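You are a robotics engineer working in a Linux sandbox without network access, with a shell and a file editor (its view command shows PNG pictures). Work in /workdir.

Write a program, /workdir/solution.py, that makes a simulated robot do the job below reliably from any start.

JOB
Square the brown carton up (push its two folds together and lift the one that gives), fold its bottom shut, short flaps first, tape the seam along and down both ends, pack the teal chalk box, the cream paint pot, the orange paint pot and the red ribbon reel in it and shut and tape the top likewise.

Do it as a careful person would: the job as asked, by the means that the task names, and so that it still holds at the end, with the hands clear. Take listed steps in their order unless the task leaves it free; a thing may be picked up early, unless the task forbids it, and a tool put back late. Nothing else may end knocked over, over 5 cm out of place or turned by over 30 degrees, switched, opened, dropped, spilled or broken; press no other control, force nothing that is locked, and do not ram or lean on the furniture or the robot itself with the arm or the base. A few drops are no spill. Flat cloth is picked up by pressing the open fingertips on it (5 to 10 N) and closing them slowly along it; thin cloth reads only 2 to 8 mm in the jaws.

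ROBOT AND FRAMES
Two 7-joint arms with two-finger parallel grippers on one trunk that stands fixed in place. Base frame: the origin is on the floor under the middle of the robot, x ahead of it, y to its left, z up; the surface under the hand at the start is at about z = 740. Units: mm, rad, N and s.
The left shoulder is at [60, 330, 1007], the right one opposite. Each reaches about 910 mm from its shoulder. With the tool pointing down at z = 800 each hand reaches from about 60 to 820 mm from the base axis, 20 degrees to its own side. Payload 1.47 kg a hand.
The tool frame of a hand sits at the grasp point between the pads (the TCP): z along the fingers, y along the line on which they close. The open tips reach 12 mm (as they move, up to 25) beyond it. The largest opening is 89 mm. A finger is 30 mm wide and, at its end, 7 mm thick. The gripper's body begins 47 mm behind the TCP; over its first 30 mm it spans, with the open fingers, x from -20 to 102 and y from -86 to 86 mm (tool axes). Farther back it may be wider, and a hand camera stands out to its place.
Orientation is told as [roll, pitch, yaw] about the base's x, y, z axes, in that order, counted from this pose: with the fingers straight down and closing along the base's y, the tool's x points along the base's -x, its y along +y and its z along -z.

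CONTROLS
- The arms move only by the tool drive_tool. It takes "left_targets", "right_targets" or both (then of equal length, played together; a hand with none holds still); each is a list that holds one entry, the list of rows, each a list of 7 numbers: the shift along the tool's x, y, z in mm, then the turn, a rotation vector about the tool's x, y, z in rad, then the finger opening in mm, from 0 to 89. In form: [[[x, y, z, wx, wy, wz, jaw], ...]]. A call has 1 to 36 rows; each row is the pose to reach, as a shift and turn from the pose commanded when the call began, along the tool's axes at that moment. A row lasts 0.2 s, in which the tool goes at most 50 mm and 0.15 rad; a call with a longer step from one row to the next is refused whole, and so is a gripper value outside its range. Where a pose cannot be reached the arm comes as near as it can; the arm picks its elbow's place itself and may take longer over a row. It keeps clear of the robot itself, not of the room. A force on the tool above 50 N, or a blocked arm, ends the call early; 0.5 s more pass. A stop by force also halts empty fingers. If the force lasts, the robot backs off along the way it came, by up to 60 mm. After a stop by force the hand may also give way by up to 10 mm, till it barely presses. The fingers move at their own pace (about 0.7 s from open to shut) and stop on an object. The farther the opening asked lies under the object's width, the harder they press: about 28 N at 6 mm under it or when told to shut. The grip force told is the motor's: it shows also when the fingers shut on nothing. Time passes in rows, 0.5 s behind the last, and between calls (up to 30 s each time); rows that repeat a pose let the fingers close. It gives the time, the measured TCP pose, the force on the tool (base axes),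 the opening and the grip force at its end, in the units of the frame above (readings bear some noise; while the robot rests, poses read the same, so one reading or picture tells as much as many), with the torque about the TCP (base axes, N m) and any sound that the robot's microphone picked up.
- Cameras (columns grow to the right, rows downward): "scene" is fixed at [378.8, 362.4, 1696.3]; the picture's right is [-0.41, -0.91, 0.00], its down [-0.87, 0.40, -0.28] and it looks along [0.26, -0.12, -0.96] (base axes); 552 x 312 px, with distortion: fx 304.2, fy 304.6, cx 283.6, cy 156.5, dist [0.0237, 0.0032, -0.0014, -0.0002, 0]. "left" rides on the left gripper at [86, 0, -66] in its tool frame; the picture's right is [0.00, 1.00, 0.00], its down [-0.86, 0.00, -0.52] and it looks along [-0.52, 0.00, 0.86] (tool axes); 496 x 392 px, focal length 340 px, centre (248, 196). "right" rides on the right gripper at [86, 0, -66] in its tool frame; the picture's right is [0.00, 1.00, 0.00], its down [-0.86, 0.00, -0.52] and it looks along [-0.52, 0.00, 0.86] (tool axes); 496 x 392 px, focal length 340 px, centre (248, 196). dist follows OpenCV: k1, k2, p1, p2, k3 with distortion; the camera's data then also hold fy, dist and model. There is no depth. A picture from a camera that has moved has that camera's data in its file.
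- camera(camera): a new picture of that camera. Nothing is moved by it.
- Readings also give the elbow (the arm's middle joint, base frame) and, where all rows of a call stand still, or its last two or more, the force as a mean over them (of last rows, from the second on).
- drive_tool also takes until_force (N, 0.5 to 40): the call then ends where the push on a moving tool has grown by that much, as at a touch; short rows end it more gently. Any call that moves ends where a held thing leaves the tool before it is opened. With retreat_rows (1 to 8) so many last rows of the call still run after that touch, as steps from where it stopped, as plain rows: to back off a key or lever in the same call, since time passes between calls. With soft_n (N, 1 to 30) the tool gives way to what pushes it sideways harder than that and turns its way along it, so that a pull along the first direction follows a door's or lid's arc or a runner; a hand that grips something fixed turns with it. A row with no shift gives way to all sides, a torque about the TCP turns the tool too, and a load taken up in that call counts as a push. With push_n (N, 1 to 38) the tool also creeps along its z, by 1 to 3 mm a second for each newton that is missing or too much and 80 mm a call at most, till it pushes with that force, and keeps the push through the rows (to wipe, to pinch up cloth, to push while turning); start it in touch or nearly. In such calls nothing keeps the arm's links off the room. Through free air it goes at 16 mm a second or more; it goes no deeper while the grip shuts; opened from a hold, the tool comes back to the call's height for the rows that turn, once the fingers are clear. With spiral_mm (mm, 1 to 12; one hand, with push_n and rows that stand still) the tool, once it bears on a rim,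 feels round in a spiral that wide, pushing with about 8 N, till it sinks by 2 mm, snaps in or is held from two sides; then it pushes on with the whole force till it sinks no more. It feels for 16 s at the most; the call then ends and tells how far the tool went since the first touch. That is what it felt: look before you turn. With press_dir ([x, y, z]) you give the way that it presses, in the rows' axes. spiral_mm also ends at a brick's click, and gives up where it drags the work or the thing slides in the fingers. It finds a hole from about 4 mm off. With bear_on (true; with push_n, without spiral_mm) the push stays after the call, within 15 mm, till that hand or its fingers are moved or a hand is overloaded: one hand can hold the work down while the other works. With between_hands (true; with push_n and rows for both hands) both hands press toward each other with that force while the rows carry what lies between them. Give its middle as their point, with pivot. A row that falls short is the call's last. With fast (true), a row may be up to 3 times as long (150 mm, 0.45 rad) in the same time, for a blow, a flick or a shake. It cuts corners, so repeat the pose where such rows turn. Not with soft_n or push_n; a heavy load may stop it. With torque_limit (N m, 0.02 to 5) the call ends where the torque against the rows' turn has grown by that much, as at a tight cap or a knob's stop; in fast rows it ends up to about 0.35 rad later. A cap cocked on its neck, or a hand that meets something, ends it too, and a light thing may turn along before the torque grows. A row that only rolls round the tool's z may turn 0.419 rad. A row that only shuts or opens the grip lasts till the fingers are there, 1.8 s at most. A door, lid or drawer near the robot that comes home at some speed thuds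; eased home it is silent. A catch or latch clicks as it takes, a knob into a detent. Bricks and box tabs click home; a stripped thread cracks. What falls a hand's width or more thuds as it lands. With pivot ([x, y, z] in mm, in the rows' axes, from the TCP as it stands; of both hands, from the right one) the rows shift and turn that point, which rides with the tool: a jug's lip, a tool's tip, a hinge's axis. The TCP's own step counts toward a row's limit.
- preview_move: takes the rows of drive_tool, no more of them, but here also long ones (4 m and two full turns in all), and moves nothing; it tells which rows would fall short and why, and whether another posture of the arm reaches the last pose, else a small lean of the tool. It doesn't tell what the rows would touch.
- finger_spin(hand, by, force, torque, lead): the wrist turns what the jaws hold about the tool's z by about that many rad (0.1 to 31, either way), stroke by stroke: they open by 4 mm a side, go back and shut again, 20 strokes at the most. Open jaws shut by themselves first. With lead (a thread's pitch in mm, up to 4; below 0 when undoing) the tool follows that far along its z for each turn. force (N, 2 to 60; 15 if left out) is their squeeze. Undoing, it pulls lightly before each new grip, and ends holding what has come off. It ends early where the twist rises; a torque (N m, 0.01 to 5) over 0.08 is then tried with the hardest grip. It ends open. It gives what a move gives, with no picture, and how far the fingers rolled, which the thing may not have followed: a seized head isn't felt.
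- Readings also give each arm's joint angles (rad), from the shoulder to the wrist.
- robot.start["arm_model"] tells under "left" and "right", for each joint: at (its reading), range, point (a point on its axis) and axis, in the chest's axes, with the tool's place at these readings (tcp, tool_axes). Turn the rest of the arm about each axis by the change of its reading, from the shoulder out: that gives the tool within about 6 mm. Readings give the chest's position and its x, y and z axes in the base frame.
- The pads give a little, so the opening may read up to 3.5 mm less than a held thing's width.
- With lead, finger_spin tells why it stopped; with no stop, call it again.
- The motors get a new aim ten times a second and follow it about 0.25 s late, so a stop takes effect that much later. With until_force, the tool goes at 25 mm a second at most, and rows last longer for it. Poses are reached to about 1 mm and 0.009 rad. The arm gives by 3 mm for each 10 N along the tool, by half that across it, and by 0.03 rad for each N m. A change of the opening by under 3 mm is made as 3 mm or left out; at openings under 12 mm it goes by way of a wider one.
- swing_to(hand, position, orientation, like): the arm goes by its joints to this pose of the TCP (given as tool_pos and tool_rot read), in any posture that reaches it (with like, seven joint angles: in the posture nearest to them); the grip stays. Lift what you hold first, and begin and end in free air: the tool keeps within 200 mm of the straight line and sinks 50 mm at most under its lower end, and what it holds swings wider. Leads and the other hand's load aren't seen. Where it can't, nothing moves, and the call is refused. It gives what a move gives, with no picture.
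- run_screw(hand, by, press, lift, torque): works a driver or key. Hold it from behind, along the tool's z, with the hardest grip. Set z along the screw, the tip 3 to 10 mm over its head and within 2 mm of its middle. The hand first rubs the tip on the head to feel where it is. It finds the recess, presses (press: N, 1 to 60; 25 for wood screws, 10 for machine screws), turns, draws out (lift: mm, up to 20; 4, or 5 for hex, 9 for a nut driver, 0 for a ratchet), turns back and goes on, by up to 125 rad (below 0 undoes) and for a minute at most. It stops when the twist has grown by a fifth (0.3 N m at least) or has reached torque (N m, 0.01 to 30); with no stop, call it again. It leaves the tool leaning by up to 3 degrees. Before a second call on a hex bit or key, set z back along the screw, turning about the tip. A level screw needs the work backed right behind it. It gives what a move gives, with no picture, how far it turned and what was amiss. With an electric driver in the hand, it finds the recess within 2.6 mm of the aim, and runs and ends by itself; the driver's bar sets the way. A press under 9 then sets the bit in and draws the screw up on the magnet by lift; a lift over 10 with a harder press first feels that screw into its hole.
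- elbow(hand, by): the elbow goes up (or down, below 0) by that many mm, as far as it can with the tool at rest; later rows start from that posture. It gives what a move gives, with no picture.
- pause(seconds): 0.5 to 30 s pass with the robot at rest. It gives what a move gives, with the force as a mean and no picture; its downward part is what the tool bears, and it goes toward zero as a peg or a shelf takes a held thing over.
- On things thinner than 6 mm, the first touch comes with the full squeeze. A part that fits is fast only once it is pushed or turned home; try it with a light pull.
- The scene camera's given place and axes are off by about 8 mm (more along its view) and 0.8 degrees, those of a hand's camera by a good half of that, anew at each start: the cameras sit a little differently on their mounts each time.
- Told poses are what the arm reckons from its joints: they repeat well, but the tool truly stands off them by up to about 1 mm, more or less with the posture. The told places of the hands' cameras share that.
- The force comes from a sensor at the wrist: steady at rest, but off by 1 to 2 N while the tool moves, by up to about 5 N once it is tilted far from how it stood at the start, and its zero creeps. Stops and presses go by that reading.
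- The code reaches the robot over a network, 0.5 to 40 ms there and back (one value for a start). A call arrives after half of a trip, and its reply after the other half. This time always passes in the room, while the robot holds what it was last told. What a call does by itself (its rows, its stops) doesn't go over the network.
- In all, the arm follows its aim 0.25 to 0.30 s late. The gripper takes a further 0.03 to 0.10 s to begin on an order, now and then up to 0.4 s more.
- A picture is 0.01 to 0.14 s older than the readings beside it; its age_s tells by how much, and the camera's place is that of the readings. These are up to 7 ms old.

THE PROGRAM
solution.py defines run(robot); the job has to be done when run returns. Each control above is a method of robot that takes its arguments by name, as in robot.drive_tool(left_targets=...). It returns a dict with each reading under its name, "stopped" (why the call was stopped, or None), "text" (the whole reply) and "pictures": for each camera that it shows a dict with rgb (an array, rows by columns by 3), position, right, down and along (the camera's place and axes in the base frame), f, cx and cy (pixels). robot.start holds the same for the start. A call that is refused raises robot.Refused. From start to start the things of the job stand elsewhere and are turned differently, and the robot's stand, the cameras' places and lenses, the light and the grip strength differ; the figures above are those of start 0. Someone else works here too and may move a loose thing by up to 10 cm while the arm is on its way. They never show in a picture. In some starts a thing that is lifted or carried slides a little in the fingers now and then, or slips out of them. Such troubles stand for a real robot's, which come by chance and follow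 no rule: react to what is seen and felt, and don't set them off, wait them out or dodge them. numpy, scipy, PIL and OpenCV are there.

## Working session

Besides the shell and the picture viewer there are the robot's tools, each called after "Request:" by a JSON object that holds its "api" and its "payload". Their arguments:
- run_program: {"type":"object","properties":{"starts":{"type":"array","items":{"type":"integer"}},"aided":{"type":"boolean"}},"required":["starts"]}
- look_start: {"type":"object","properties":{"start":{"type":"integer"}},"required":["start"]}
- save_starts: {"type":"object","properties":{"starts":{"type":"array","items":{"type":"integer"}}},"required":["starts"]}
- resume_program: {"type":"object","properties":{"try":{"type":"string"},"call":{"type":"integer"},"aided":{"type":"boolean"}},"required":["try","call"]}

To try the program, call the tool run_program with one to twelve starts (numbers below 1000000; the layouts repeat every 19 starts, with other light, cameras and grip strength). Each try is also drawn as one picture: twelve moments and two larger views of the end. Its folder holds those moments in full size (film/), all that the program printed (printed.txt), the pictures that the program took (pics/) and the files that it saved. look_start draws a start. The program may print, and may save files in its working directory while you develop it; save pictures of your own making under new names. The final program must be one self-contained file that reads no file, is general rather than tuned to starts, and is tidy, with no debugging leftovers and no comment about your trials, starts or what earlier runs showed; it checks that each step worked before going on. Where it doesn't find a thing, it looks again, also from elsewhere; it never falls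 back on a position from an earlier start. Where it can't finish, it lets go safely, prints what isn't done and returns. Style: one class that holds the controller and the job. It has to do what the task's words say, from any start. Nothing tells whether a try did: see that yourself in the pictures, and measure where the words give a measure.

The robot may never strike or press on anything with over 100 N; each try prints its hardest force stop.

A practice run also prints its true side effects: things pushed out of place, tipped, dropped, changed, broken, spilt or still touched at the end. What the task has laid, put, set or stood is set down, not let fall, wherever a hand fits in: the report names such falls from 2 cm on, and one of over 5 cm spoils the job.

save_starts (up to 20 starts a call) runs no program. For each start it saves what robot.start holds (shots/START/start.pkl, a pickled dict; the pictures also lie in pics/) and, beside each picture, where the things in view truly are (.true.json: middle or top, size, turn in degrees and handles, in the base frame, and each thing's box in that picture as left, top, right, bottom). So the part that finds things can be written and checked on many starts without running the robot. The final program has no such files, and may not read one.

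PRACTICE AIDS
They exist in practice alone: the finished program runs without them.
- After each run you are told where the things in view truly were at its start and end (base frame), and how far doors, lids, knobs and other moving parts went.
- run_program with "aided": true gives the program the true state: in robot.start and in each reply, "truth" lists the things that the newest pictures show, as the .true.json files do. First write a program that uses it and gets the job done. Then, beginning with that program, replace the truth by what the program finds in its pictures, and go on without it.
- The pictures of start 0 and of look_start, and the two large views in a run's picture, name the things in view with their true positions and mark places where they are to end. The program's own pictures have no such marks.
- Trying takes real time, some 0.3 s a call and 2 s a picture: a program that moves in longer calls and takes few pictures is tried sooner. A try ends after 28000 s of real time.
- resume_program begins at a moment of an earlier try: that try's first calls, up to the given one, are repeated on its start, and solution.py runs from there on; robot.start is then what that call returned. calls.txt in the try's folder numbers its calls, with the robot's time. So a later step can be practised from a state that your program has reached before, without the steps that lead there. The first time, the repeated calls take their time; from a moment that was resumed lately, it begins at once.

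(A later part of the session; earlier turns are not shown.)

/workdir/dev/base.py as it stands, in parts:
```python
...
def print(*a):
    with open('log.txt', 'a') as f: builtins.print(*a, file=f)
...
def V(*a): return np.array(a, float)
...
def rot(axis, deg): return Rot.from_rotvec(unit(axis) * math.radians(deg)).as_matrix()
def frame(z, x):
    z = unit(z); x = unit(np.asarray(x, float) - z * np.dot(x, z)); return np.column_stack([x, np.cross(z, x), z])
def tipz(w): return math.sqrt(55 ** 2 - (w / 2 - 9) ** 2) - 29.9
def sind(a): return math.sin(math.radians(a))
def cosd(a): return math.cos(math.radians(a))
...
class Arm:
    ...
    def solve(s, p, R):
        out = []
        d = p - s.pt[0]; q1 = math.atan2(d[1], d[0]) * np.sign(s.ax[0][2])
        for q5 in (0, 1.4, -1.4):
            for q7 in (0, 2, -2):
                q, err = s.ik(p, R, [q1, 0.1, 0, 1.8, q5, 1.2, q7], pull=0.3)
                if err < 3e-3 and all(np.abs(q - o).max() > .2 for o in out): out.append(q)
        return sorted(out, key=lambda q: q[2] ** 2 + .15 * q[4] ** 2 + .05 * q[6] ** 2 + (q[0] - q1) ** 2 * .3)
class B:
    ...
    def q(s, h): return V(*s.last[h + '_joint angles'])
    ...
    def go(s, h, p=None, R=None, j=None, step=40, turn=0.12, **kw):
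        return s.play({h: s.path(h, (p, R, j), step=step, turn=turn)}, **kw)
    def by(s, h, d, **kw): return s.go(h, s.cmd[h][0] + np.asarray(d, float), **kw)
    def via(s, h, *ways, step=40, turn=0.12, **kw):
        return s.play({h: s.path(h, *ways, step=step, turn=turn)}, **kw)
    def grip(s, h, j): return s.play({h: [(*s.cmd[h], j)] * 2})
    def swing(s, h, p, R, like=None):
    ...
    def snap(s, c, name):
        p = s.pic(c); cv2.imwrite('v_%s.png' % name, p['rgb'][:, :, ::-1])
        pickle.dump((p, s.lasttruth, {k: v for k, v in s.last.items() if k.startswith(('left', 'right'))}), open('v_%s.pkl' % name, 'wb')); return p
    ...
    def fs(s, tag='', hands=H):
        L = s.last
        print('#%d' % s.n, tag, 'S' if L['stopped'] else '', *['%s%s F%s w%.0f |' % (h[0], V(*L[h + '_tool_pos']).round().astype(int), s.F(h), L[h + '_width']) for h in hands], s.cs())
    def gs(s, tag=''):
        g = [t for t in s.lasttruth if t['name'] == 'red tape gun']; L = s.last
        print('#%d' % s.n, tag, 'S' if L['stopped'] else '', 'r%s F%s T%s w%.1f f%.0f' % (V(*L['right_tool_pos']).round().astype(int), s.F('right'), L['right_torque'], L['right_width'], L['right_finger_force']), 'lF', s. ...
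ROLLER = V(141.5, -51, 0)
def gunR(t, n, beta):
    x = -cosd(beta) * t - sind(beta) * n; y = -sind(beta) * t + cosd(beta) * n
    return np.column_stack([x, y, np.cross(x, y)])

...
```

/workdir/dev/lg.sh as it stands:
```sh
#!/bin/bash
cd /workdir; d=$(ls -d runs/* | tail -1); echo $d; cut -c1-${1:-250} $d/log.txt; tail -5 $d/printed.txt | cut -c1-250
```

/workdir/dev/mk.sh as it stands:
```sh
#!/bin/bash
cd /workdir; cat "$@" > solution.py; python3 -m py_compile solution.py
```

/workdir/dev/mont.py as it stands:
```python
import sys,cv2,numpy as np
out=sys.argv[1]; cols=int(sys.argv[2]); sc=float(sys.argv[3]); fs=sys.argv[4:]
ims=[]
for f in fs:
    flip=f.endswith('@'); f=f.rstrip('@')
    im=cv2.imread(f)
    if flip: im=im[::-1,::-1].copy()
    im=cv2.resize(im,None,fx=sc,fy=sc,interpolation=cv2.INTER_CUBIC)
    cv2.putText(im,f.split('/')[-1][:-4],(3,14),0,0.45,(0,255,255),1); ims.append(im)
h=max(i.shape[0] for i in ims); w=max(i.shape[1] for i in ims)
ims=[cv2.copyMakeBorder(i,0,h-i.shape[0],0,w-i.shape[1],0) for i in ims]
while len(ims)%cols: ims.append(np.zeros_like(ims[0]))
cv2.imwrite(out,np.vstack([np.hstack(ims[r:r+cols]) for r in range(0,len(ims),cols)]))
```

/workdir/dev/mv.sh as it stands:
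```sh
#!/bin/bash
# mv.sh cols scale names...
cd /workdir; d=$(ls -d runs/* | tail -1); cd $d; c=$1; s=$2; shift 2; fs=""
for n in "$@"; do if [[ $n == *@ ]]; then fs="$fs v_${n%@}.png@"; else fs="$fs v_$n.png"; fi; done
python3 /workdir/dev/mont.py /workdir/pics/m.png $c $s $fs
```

Request:
{"api": "resume_program", "payload": {"try": "021_start1", "call": 75, "aided": true}}

```text
start 1: the program ran to its end; ended at 180 s after 26 calls; force stops 0; side effects: none; picture: runs/022_start1/film.png
truly, at the start (base frame, mm): brown carton middle [499.0, 70.0, 742.0], turned -95.0 degrees; teal chalk box middle [579.0, 355.0, 752.0], turned 55.0 degrees; brown carton inside top [457.0, 73.0, 819.0], turned -95.0 degrees; cream paint pot middle [490.0, 285.0, 767.0], turned 79.0 degrees; orange paint pot middle [388.0, 333.0, 767.0], turned 154.0 degrees; red ribbon reel middle [592.0, 251.0, 755.0], turned 109.0 degrees; brown carton back wall middle [487.0, -80.0, 751.0], turned to 178.0 degrees (shut 90.0, open 0.0); brown carton back bottom flap middle [401.0, -73.0, 751.0], turned to 0.0 degrees (shut 90.0, open 0.0); brown carton back top flap middle [573.0, -87.0, 751.0], turned to 0.0 degrees (shut 90.0, open 0.0); brown carton front bottom flap middle [413.0, 76.0, 742.0], turned to -0.0 degrees (shut 90.0, open 0.0); brown carton left wall middle [502.0, 105.0, 748.0], turned to 2.0 degrees (shut 90.0, open 0.0); brown carton left bottom flap middle [420.0, 111.0, 748.0], turned to 0.0 degrees (shut 90.0, open 0.0); brown carton front top flap middle [585.0, 63.0, 742.0], turned to -0.0 degrees (shut 90.0, open 0.0); red tape gun middle [459.0, -300.0, 769.0], turned 14.0 degrees; brown carton left top flap middle [584.0, 98.0, 748.0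], turned to 0.0 degrees (shut 90.0, open 0.0); carton leaflet middle [784.0, 4.0, 873.0], turned -85.0 degrees
truly, at the end (base frame, mm): brown carton middle [459.0, -17.0, 864.0], turned -22.0 degrees; teal chalk box middle [579.0, 355.0, 752.0], turned 55.0 degrees; brown carton inside top [488.0, 54.0, 906.0], turned -22.0 degrees; cream paint pot middle [490.0, 285.0, 767.0], turned 79.0 degrees; orange paint pot middle [388.0, 333.0, 767.0], turned 154.0 degrees; red ribbon reel middle [592.0, 251.0, 755.0], turned 109.0 degrees; brown carton back bottom flap middle [507.0, 102.0, 940.0], turned to 42.7 degrees (shut 90.0, open 0.0); brown carton front bottom flap middle [468.0, 6.0, 941.0], turned to 40.9 degrees (shut 90.0, open 0.0); brown carton left bottom flap middle [419.0, 82.0, 911.0], turned to 86.3 degrees (shut 90.0, open 0.0); brown carton back wall middle [516.0, 126.0, 864.0], turned to 90.0 degrees (shut 90.0, open 0.0); brown carton left wall middle [384.0, 96.0, 864.0], turned to 90.0 degrees (shut 90.0, open 0.0); brown carton right bottom flap middle [556.0, 27.0, 911.0], turned to 86.1 degrees (shut 90.0, open 0.0); brown carton left top flap middle [384.0, 96.0, 782.0], turned to 0.0 degrees (shut 90.0, open 0.0); brown carton back top flap middle [516.0, 125.0, 778.0], turned to 1.2 degrees (shut 90.0, open 0.0); brown carton front top flap middle [459.0, -17.0, 778.0], turned to -1.0 degrees (shut 90.0, open 0.0); red tape gun middle [455.0, -306.0, 769.0], turned 7.0 degrees
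truly, parts that move: brown carton back wall turns from 90 (shut) to 0 (open) degrees: 178 at the start, 87.6 to 178 on the way, 90 at the end; brown carton back bottom flap turns from 90 (shut) to 0 (open) degrees: 0 at the start, -1.5 to 85.8 on the way, 42.7 at the end; brown carton back top flap turns from 90 (shut) to 0 (open) degrees: 0 at the start, 0 to 7.8 on the way, 1.2 at the end; brown carton front bottom flap turns from 90 (shut) to 0 (open) degrees: -0 at the start, -1.5 to 72.5 on the way, 40.9 at the end; brown carton left wall turns from 90 (shut) to 0 (open) degrees: 2 at the start, 2 to 92.4 on the way, 90 at the end; brown carton left bottom flap turns from 90 (shut) to 0 (open) degrees: 0 at the start, 0 to 93.6 on the way, 86.3 at the end; brown carton front top flap turns from 90 (shut) to 0 (open) degrees: -0 at the start, -1 to 3.1 on the way, -1 at the end; brown carton left top flap turns from 90 (shut) to 0 (open) degrees: 0 at the start, 0 to 0 on the way, 0 at the end
```

```bash
cd /workdir; dev/lg.sh; dev/mv.sh 2 1.2 a b c l
```

```text
runs/022_start1
#3 over  l[479  50 973] F[-0.2 -0.3 -0.4] w89 | r[ 450 -174 1048] F[-0.2  0.1  0.3] w30 | C[451 -54 864] y-15 t90 bB=-1.5 lB=61.4 lW=87 rB=66.7 rW=87
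#4 hold  l[479  50 923] F[ 0.  -0.3  2.9] w89 | r[ 450 -174 1048] F[-0.3  0.3  0.2] w30 | C[453 -55 864] y-15 t90 bB=-1.5 lB=92.7 lW=87.4 rB=92.5 rW=87.4
#5 ready  l[479  50 923] F[ 0.2 -0.2  2.4] w89 | r[372 -72 993] F[-0.1 -0.4 -0.3] w0 | C[453 -55 864] y-15 t90 bB=-1.5 lB=93.1 lW=87.4 rB=92.9 rW=87.4
#6 15  l[480  50 923] F[0.5 1.2 2.4] w89 | r[380 -43 995] F[-0.2 -2.5  0.8] w0 | C[454 -47 865] y-17 t91 bB=-1.5 bT=1.7 fB=6.5 lB=93.6 lW=89.2 rB=93.3 rW=89.2
#7 30  l[479  50 923] F[0.8 1.1 2.5] w89 | r[385 -25 992] F[-1.6 -3.1  1.4] w0 | C[455 -37 864] y-22 t90 bT=4 fB=9.8 lB=93 lW=92.4 rB=92.8 rW=92.4
#8 45  l[480  51 923] F[1.1 2.  3.1] w89 | r[390 -10 984] F[-1.4 -4.7  4.9] w0 | C[456 -31 864] y-22 t90 bB=2.5 bT=7.8 fB=19.9 lB=92.2 lW=92.3 rB=92.2 rW=92.3
#9 62  l[479  50 923] F[0.6 1.4 3.4] w89 | r[395   4 970] F[ 0.  -3.8  6.7] w0 | C[456 -31 864] y-22 t90 bB=2.5 bT=7.7 fB=39.1 lB=92.2 lW=92.3 rB=92.1 rW=92.3
#11 A off  l[ 483   68 1048] F[ 0.1 -0.3 -0.2] w89 | r[395   4 970] F[-0.2 -3.   5.8] w0 | C[456 -31 864] y-22 t90 bB=1.4 fB=39.4 lB=83.3 lW=92.1 rB=88.3 rW=92.1
#12 90  l[ 483   68 1048] F[ 0.  -0.3  0.2] w89 | r[398  14 954] F[-0.5 -2.3 12.5] w0 | C[456 -31 864] y-22 t90 bB=1.4 fB=59.8 lB=86.3 lW=92.4 rB=88.9 rW=92.4
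#13   l[ 483   68 1048] F[ 0.1 -0.3  0. ] w89 | r[398  14 953] F[-0.3 -2.4 14.5] w0 | C[456 -31 864] y-22 t90 bB=1.4 fB=60.3 lB=86.4 lW=92.4 rB=88.9 rW=92.4
#14 ready  l[458 166 995] F[ 0.2 -0.3 -0.2] w0 | r[398  14 952] F[-0.1 -2.  13.8] w0 | C[456 -31 864] y-22 t90 bB=1.4 fB=62.6 lB=86.7 lW=92.4 rB=89 rW=92.4
#15 15  l[448 141 995] F[2.5 3.3 0.4] w0 | r[398  13 951] F[-0.7 -4.3 12.3] w0 | C[455 -33 864] y-22 t90 bB=12.6 fB=65.9 lB=87.2 lW=92.1 rB=89 rW=92.1
#16 30  l[442 127 991] F[2.3 5.1 1.3] w0 | r[398  12 950] F[-0.7 -5.7 11.2] w0 | C[455 -34 864] y-22 t90 bB=23.6 fB=70.3 fT=1.6 lB=87.7 lW=92 rB=89.2 rW=92
#17 45  l[438 113 982] F[3.5 5.1 1.4] w0 | r[397  12 949] F[-0.9 -5.8 10.3] w0 | C[454 -35 864] y-22 t90 bB=38.8 fB=72.1 fT=2.8 lB=88 lW=91.7 rB=89.1 rW=91.7
#18 60  l[433 101 970] F[2.5 3.7 3.1] w0 | r[397  12 949] F[-0.5 -5.4  9.8] w0 | C[454 -35 864] y-22 t90 bB=54.4 fB=72.4 fT=3.1 lB=88.5 lW=91.7 rB=89.1 rW=91.7
#19 75  l[430  95 957] F[1.6 3.2 4.6] w0 | r[398  12 949] F[ 0.  -4.9  9.3] w0 | C[454 -35 864] y-22 t90 bB=68.8 fB=72.5 fT=2.9 lB=89 lW=91.7 rB=89.1 rW=91.7
#20 90  l[429  91 942] F[1.  2.7 4.5] w0 | r[398  12 949] F[ 0.  -4.7  9.8] w0 | C[454 -35 864] y-22 t90 bB=84.4 fB=72.5 fT=2.8 lB=89.5 lW=91.7 rB=89.2 rW=91.7
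#21   l[429  91 941] F[2.4 1.5 4.7] w0 | r[398  13 949] F[ 0.2 -4.4  9.5] w0 | C[455 -34 864] y-22 t90 bB=85.8 fB=72.5 fT=2.6 lB=89.5 lW=91.7 rB=89.3 rW=91.7
#23 free  l[ 451  148 1065] F[ 0.  -0.4 -0.5] w0 | r[ 386  -18 1066] F[ 0.4 -0.1 -0.3] w0 | C[459 -17 864] y-22 t90 bB=42.7 fB=40.9 lB=86.3 lW=90 rB=86.1 rW=90
#24   l[ 450  148 1065] F[-0.2 -0.6 -0.3] w0 | r[ 385  -18 1066] F[ 0.3 -0.3 -0.3] w0 | C[459 -17 864] y-22 t90 bB=42.7 fB=40.9 lB=86.3 lW=90 rB=86.1 rW=90
```

View /workdir/pics/m.png

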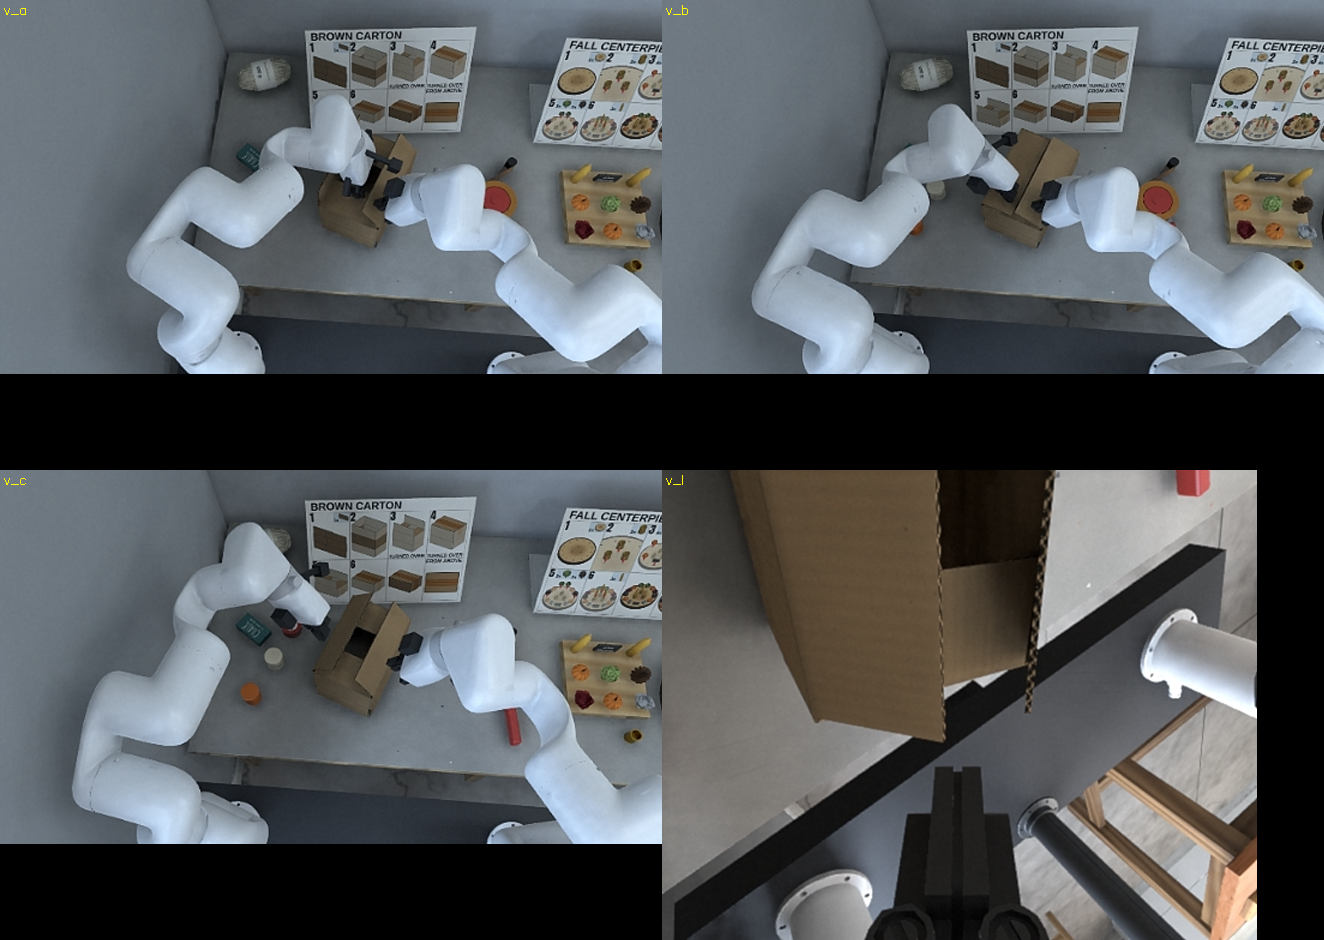

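```bash
cd /workdir
tail -1 runs/022_start1/calls.txt; cat >> dev/base.py <<'E'
def box(b):
    T={t['name']:t for t in b.lasttruth}; t=T.get('brown carton') or b.truth['brown carton']
    u = V(cosd(t['yaw']), sind(t['yaw']), 0); v = np.cross(Z,u)
    return V(*t['centre'])+v*76.75,u,v
PG=V(-42,-20,2); RG=frame(-Z,-X)
def gun(roller, t, beta):
    Gw = gunR(t, Z, beta); return roller+Gw@(PG-ROLLER), Gw@RG, 0
E
cat > dev/e12.py <<'E'
def run(robot):
    b = B(robot); b.snap('scene','0')
    c,u,v=box(b); t=-u
    g = b.truth['red tape gun']; G = rot(Z, g['yaw']); p = V(*g['centre'])+G@PG
    b.by('right',V(0,-150,0)); b.swing('right', p+V(0,0,150), G@RG); b.go('right', p+V(0,0,60), j=50); b.go('right', p, step=15); b.grip('right',0); b.gs('grip')
    b.by('right',V(0,0,30),step=5); b.by('right',V(0,0,260),step=20); b.gs('up')
    top=c+Z*51.5
    RL=frame(-Z*cosd(25)+u*sind(25),u)
    def P(al,rho=58,dz=0):
        w=2*(75-rho*sind(al)+3.5*cosd(al)); h=rho*cosd(al)+3.5*sind(al)-3.5
        return top-u*80+Z*(h+dz)-RL@V(-15,0,tipz(w)),RL,w
    a=P(40,dz=40); b.go('left',a[0],a[1],89); b.go('left',P(40)[0],j=89,step=10); b.fs('over',['left'])
    for al in (42,50,60,70,80,90):
        b.via('left',P(al-3),P(al),step=4); b.fs(al,['left'])
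    b.by('left',-Z*3,step=2); b.fs('hold',['left']); b.snap('scene','a')
    c,u,v=box(b); t=-u; top=c+Z*51.5
    s=top+u*(113.5+12+12)-Z*52
    print([q.round(2).tolist() for q in b.arm['right'].solve(*gun(s+Z*120,t,90)[:2])],b.q('right').round(2).tolist())
    b.go('right',*gun(s+Z*120-v*120,t,90),turn=.1); b.go('right',*gun(s+Z*120,t,90),step=20); b.go('right',*gun(s,t,90),step=15); b.gs('at wall'); print(b.q('right').round(2).tolist())
    b.snap('scene','b'); b.snap('left','l'); b.snap('right','r')
E
dev/mk.sh dev/base.py dev/e12.py
```

```text
101 180.0 s camera
```

Request:
{"api": "resume_program", "payload": {"try": "022_start1", "call": 101, "aided": true}}

```text
start 1: the program ran to its end; ended at 207 s after 24 calls; force stops 0; side effects: kit carton back bottom is still touched; kit carton front bottom is still touched; tape gun is still touched; picture: runs/023_start1/film.png
truly, at the start (base frame, mm): brown carton middle [499.0, 70.0, 742.0], turned -95.0 degrees; teal chalk box middle [579.0, 355.0, 752.0], turned 55.0 degrees; brown carton inside top [457.0, 73.0, 819.0], turned -95.0 degrees; cream paint pot middle [490.0, 285.0, 767.0], turned 79.0 degrees; orange paint pot middle [388.0, 333.0, 767.0], turned 154.0 degrees; red ribbon reel middle [592.0, 251.0, 755.0], turned 109.0 degrees; brown carton back wall middle [487.0, -80.0, 751.0], turned to 178.0 degrees (shut 90.0, open 0.0); brown carton back bottom flap middle [401.0, -73.0, 751.0], turned to 0.0 degrees (shut 90.0, open 0.0); brown carton back top flap middle [573.0, -87.0, 751.0], turned to 0.0 degrees (shut 90.0, open 0.0); brown carton front bottom flap middle [413.0, 76.0, 742.0], turned to -0.0 degrees (shut 90.0, open 0.0); brown carton left wall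 middle [502.0, 105.0, 748.0], turned to 2.0 degrees (shut 90.0, open 0.0); brown carton left bottom flap middle [420.0, 111.0, 748.0], turned to 0.0 degrees (shut 90.0, open 0.0); brown carton front top flap middle [585.0, 63.0, 742.0], turned to -0.0 degrees (shut 90.0, open 0.0); red tape gun middle [459.0, -300.0, 769.0], turned 14.0 degrees; brown carton left top flap middle [584.0, 98.0, 748.0], turned to 0.0 degrees (shut 90.0, open 0.0); carton leaflet middle [784.0, 4.0, 873.0], turned -85.0 degrees
truly, at the end (base frame, mm): brown carton middle [459.0, -17.0, 864.0], turned -22.0 degrees; teal chalk box middle [579.0, 355.0, 752.0], turned 55.0 degrees; brown carton inside top [488.0, 54.0, 906.0], turned -22.0 degrees; cream paint pot middle [490.0, 285.0, 767.0], turned 79.0 degrees; orange paint pot middle [388.0, 333.0, 767.0], turned 154.0 degrees; red ribbon reel middle [592.0, 251.0, 755.0], turned 109.0 degrees; brown carton left bottom flap middle [420.0, 82.0, 909.0], turned to 89.4 degrees (shut 90.0, open 0.0); red tape gun middle [533.0, -230.0, 1065.0], turned 8.0 degrees; brown carton left wall middle [385.0, 96.0, 864.0], turned to 89.9 degrees (shut 90.0, open 0.0); brown carton front bottom flap middle [474.0, 18.0, 915.0], turned to 85.8 degrees (shut 90.0, open 0.0); brown carton back bottom flap middle [503.0, 90.0, 915.0], turned to 85.9 degrees (shut 90.0, open 0.0); brown carton back wall middle [517.0, 125.0, 864.0], turned to 90.1 degrees (shut 90.0, open 0.0); brown carton right bottom flap middle [556.0, 26.0, 909.0], turned to 89.4 degrees (shut 90.0, open 0.0); brown carton left top flap middle [385.0, 96.0, 782.0], turned to 0.0 degrees (shut 90.0, open 0.0); brown carton front top flap middle [459.0, -18.0, 778.0], turned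 to -0.2 degrees (shut 90.0, open 0.0); carton leaflet middle [784.0, 4.0, 873.0], turned -85.0 degrees
truly, parts that move: brown carton back wall turns from 90 (shut) to 0 (open) degrees: 178 at the start, 87.6 to 178 on the way, 90.1 at the end; brown carton back bottom flap turns from 90 (shut) to 0 (open) degrees: 0 at the start, -1.5 to 85.9 on the way, 85.9 at the end; brown carton back top flap turns from 90 (shut) to 0 (open) degrees: 0 at the start, 0 to 7.9 on the way, 0.6 at the end; brown carton front bottom flap turns from 90 (shut) to 0 (open) degrees: -0 at the start, -0.7 to 85.8 on the way, 85.8 at the end; brown carton left wall turns from 90 (shut) to 0 (open) degrees: 2 at the start, 2 to 92.4 on the way, 89.9 at the end; brown carton left bottom flap turns from 90 (shut) to 0 (open) degrees: 0 at the start, 0 to 93.6 on the way, 89.4 at the end; brown carton front top flap turns from 90 (shut) to 0 (open) degrees: -0 at the start, -1 to 3.1 on the way, -0.2 at the end; brown carton left top flap turns from 90 (shut) to 0 (open) degrees: 0 at the start, 0 to 0 on the way, 0 at the end
```

```bash
cd /workdir; dev/lg.sh; dev/mv.sh 2 1.2 a b l r; tail -1 runs/023*/calls.txt
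```

```text
runs/023_start1
#6 grip  r[ 415 -331  771] F[-1.6  0.2  1.1] T[0.0, -0.02, 0.09] w22.0 f20 lF [ 0.  -0.4  0. ] ([455.0, -308.0, 769.0], 8.0, 0, [[365.0, -338.0, 769.0]])
#8 up  r[ 415 -331 1061] F[-0.8 -0.2 -4.1] T[-0.08, 0.17, 0.0] w22.0 f20 lF [ 0.5 -0.5  0. ] ([461.0, -308.0, 1034.0], 7.0, 34, [[387.0, -335.0, 1087.0]])
#10 over  l[421  82 979] F[ 0.2  0.4 -0.4] w89 | C[459 -17 864] y-22 t90 bB=42.7 bT=1.2 fB=40.9 fT=-1 lB=86.3 lW=90 rB=86.1
#11 42  l[420  82 979] F[ 0.4  0.4 -0.2] w78 | C[459 -17 864] y-22 t90 bB=42.5 bT=1.2 fB=40.9 fT=-1 lB=86.3 lW=90 rB=86.1
#12 50  l[419  82 978] F[1.4 0.6 2.5] w66 | C[460 -17 864] y-22 t90 bB=47.2 fB=46.9 lB=86.7 lW=89.9 rB=86.7
#13 60  l[418  82 973] F[-0.5  1.   4.4] w50 | C[459 -17 864] y-22 t90 bB=58.2 fB=57.7 lB=87.6 lW=89.9 rB=87.6
#14 70  l[417  82 967] F[-0.8  0.7  6.9] w42 | C[459 -17 864] y-22 t90 bB=65.2 fB=64.9 lB=88.1 lW=89.9 rB=88.1
#15 80  l[418  82 959] F[1.1 0.5 8.1] w38 | C[459 -17 864] y-22 t90 bB=73.3 fB=72.7 lB=88.6 lW=89.9 rB=88.6
#16 90  l[417  82 950] F[0.  0.5 8.4] w33 | C[459 -17 864] y-22 t90 bB=82.5 fB=82.2 lB=89.2 lW=89.9 rB=89.2
#17 hold  l[417  82 948] F[ 0.2 -0.4  8.5] w33 | C[459 -17 864] y-22 t90 bB=84.9 fB=84.8 lB=89.4 lW=89.9 rB=89.4
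[[0.17, 0.63, -0.08, 1.4, -1.3, -1.15, 1.06], [0.23, 0.18, 0.03, 1.84, 1.88, 1.0, -2.12], [-0.57, 1.19, 1.59, 1.26, -3.03, -0.49, 1.85]] [-0.29, -0.43, 0.23, 2.18, 0.1, 1.39, 2.92]
   OFF right [-107.3 -121.8  -63.6] 1.412 q [-2.306, -1.175, 1.051, 1.604, 1.555, 2.717, 3.06] ['right hand out of reach, approached as far as the arm can: row 11 (row 11: joint 7 at its end (1 is at the shoulder); short by 8.0 mm and 0.07 rad)']
   OFF right [-152.6 -233.1  -63.1] 1.413 q [-2.304, -1.173, 1.051, 1.606, 1.553, 2.716, 3.06] ['right hand out of reach, approached as far as the arm can: row 1 (row 1: joint 7 at its end (1 is at the shoulder); short by 19.0 mm and 0.087 rad)']
   OFF right [-152.9 -231.7   55.8] 1.415 q [-2.306, -1.173, 1.056, 1.597, 1.548, 2.717, 3.058] ['right hand out of reach, approached as far as the arm can: row 1 (row 1: joint 7 at its end (1 is at the shoulder); short by 14.0 mm and 0.07 rad)']
#21 at wall  r[ 490 -242 1103] F[ 0.5 -0.3 -4.6] T[0.02, 0.3, 0.04] w22.0 f20 lF [0.  0.5 7.4] ([533.0, -230.0, 1065.0], 8.0, 71, [[474.0, -250.0, 1138.0]])
[-2.31, -1.17, 1.06, 1.6, 1.55, 2.72, 3.06]
125 207.1 s camera
```

View /workdir/pics/m.png

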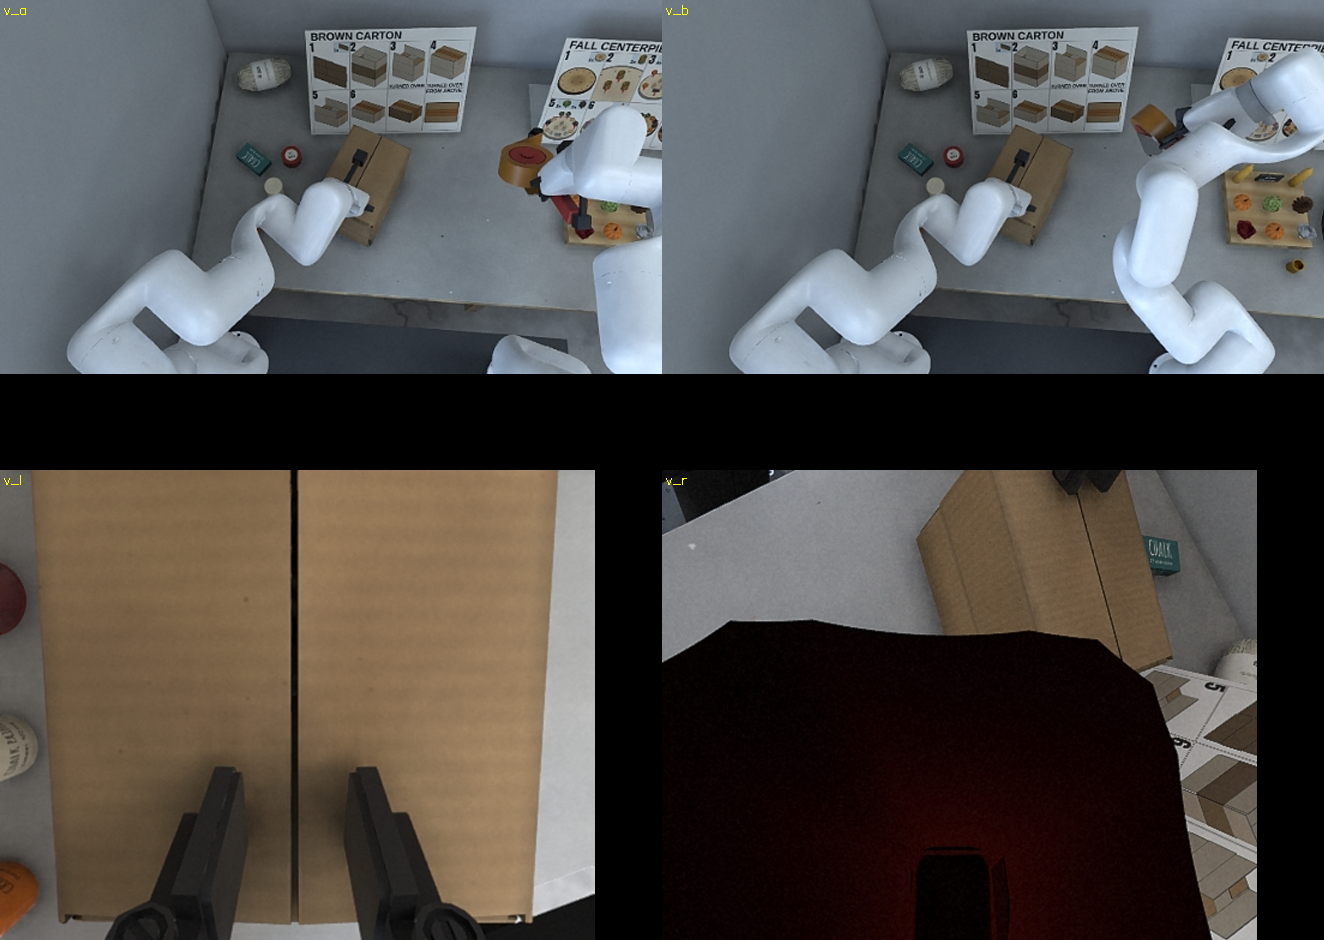

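```bash
cd /workdir; ls; wc -l dev/*
```

```text
__pycache__
dev
pics
runs
shots
solution.py
start0
  181 dev/base.py
   17 dev/e1.py
   28 dev/e10.py
   30 dev/e11.py
   20 dev/e12.py
   30 dev/e2.py
   25 dev/e3.py
   15 dev/e4.py
   43 dev/e5.py
   34 dev/e6.py
   22 dev/e7.py
   17 dev/e8.py
   15 dev/e9.py
    2 dev/lg.sh
    2 dev/mk.sh
   13 dev/mont.py
    5 dev/mv.sh
   16 dev/vis.py
  515 total
```

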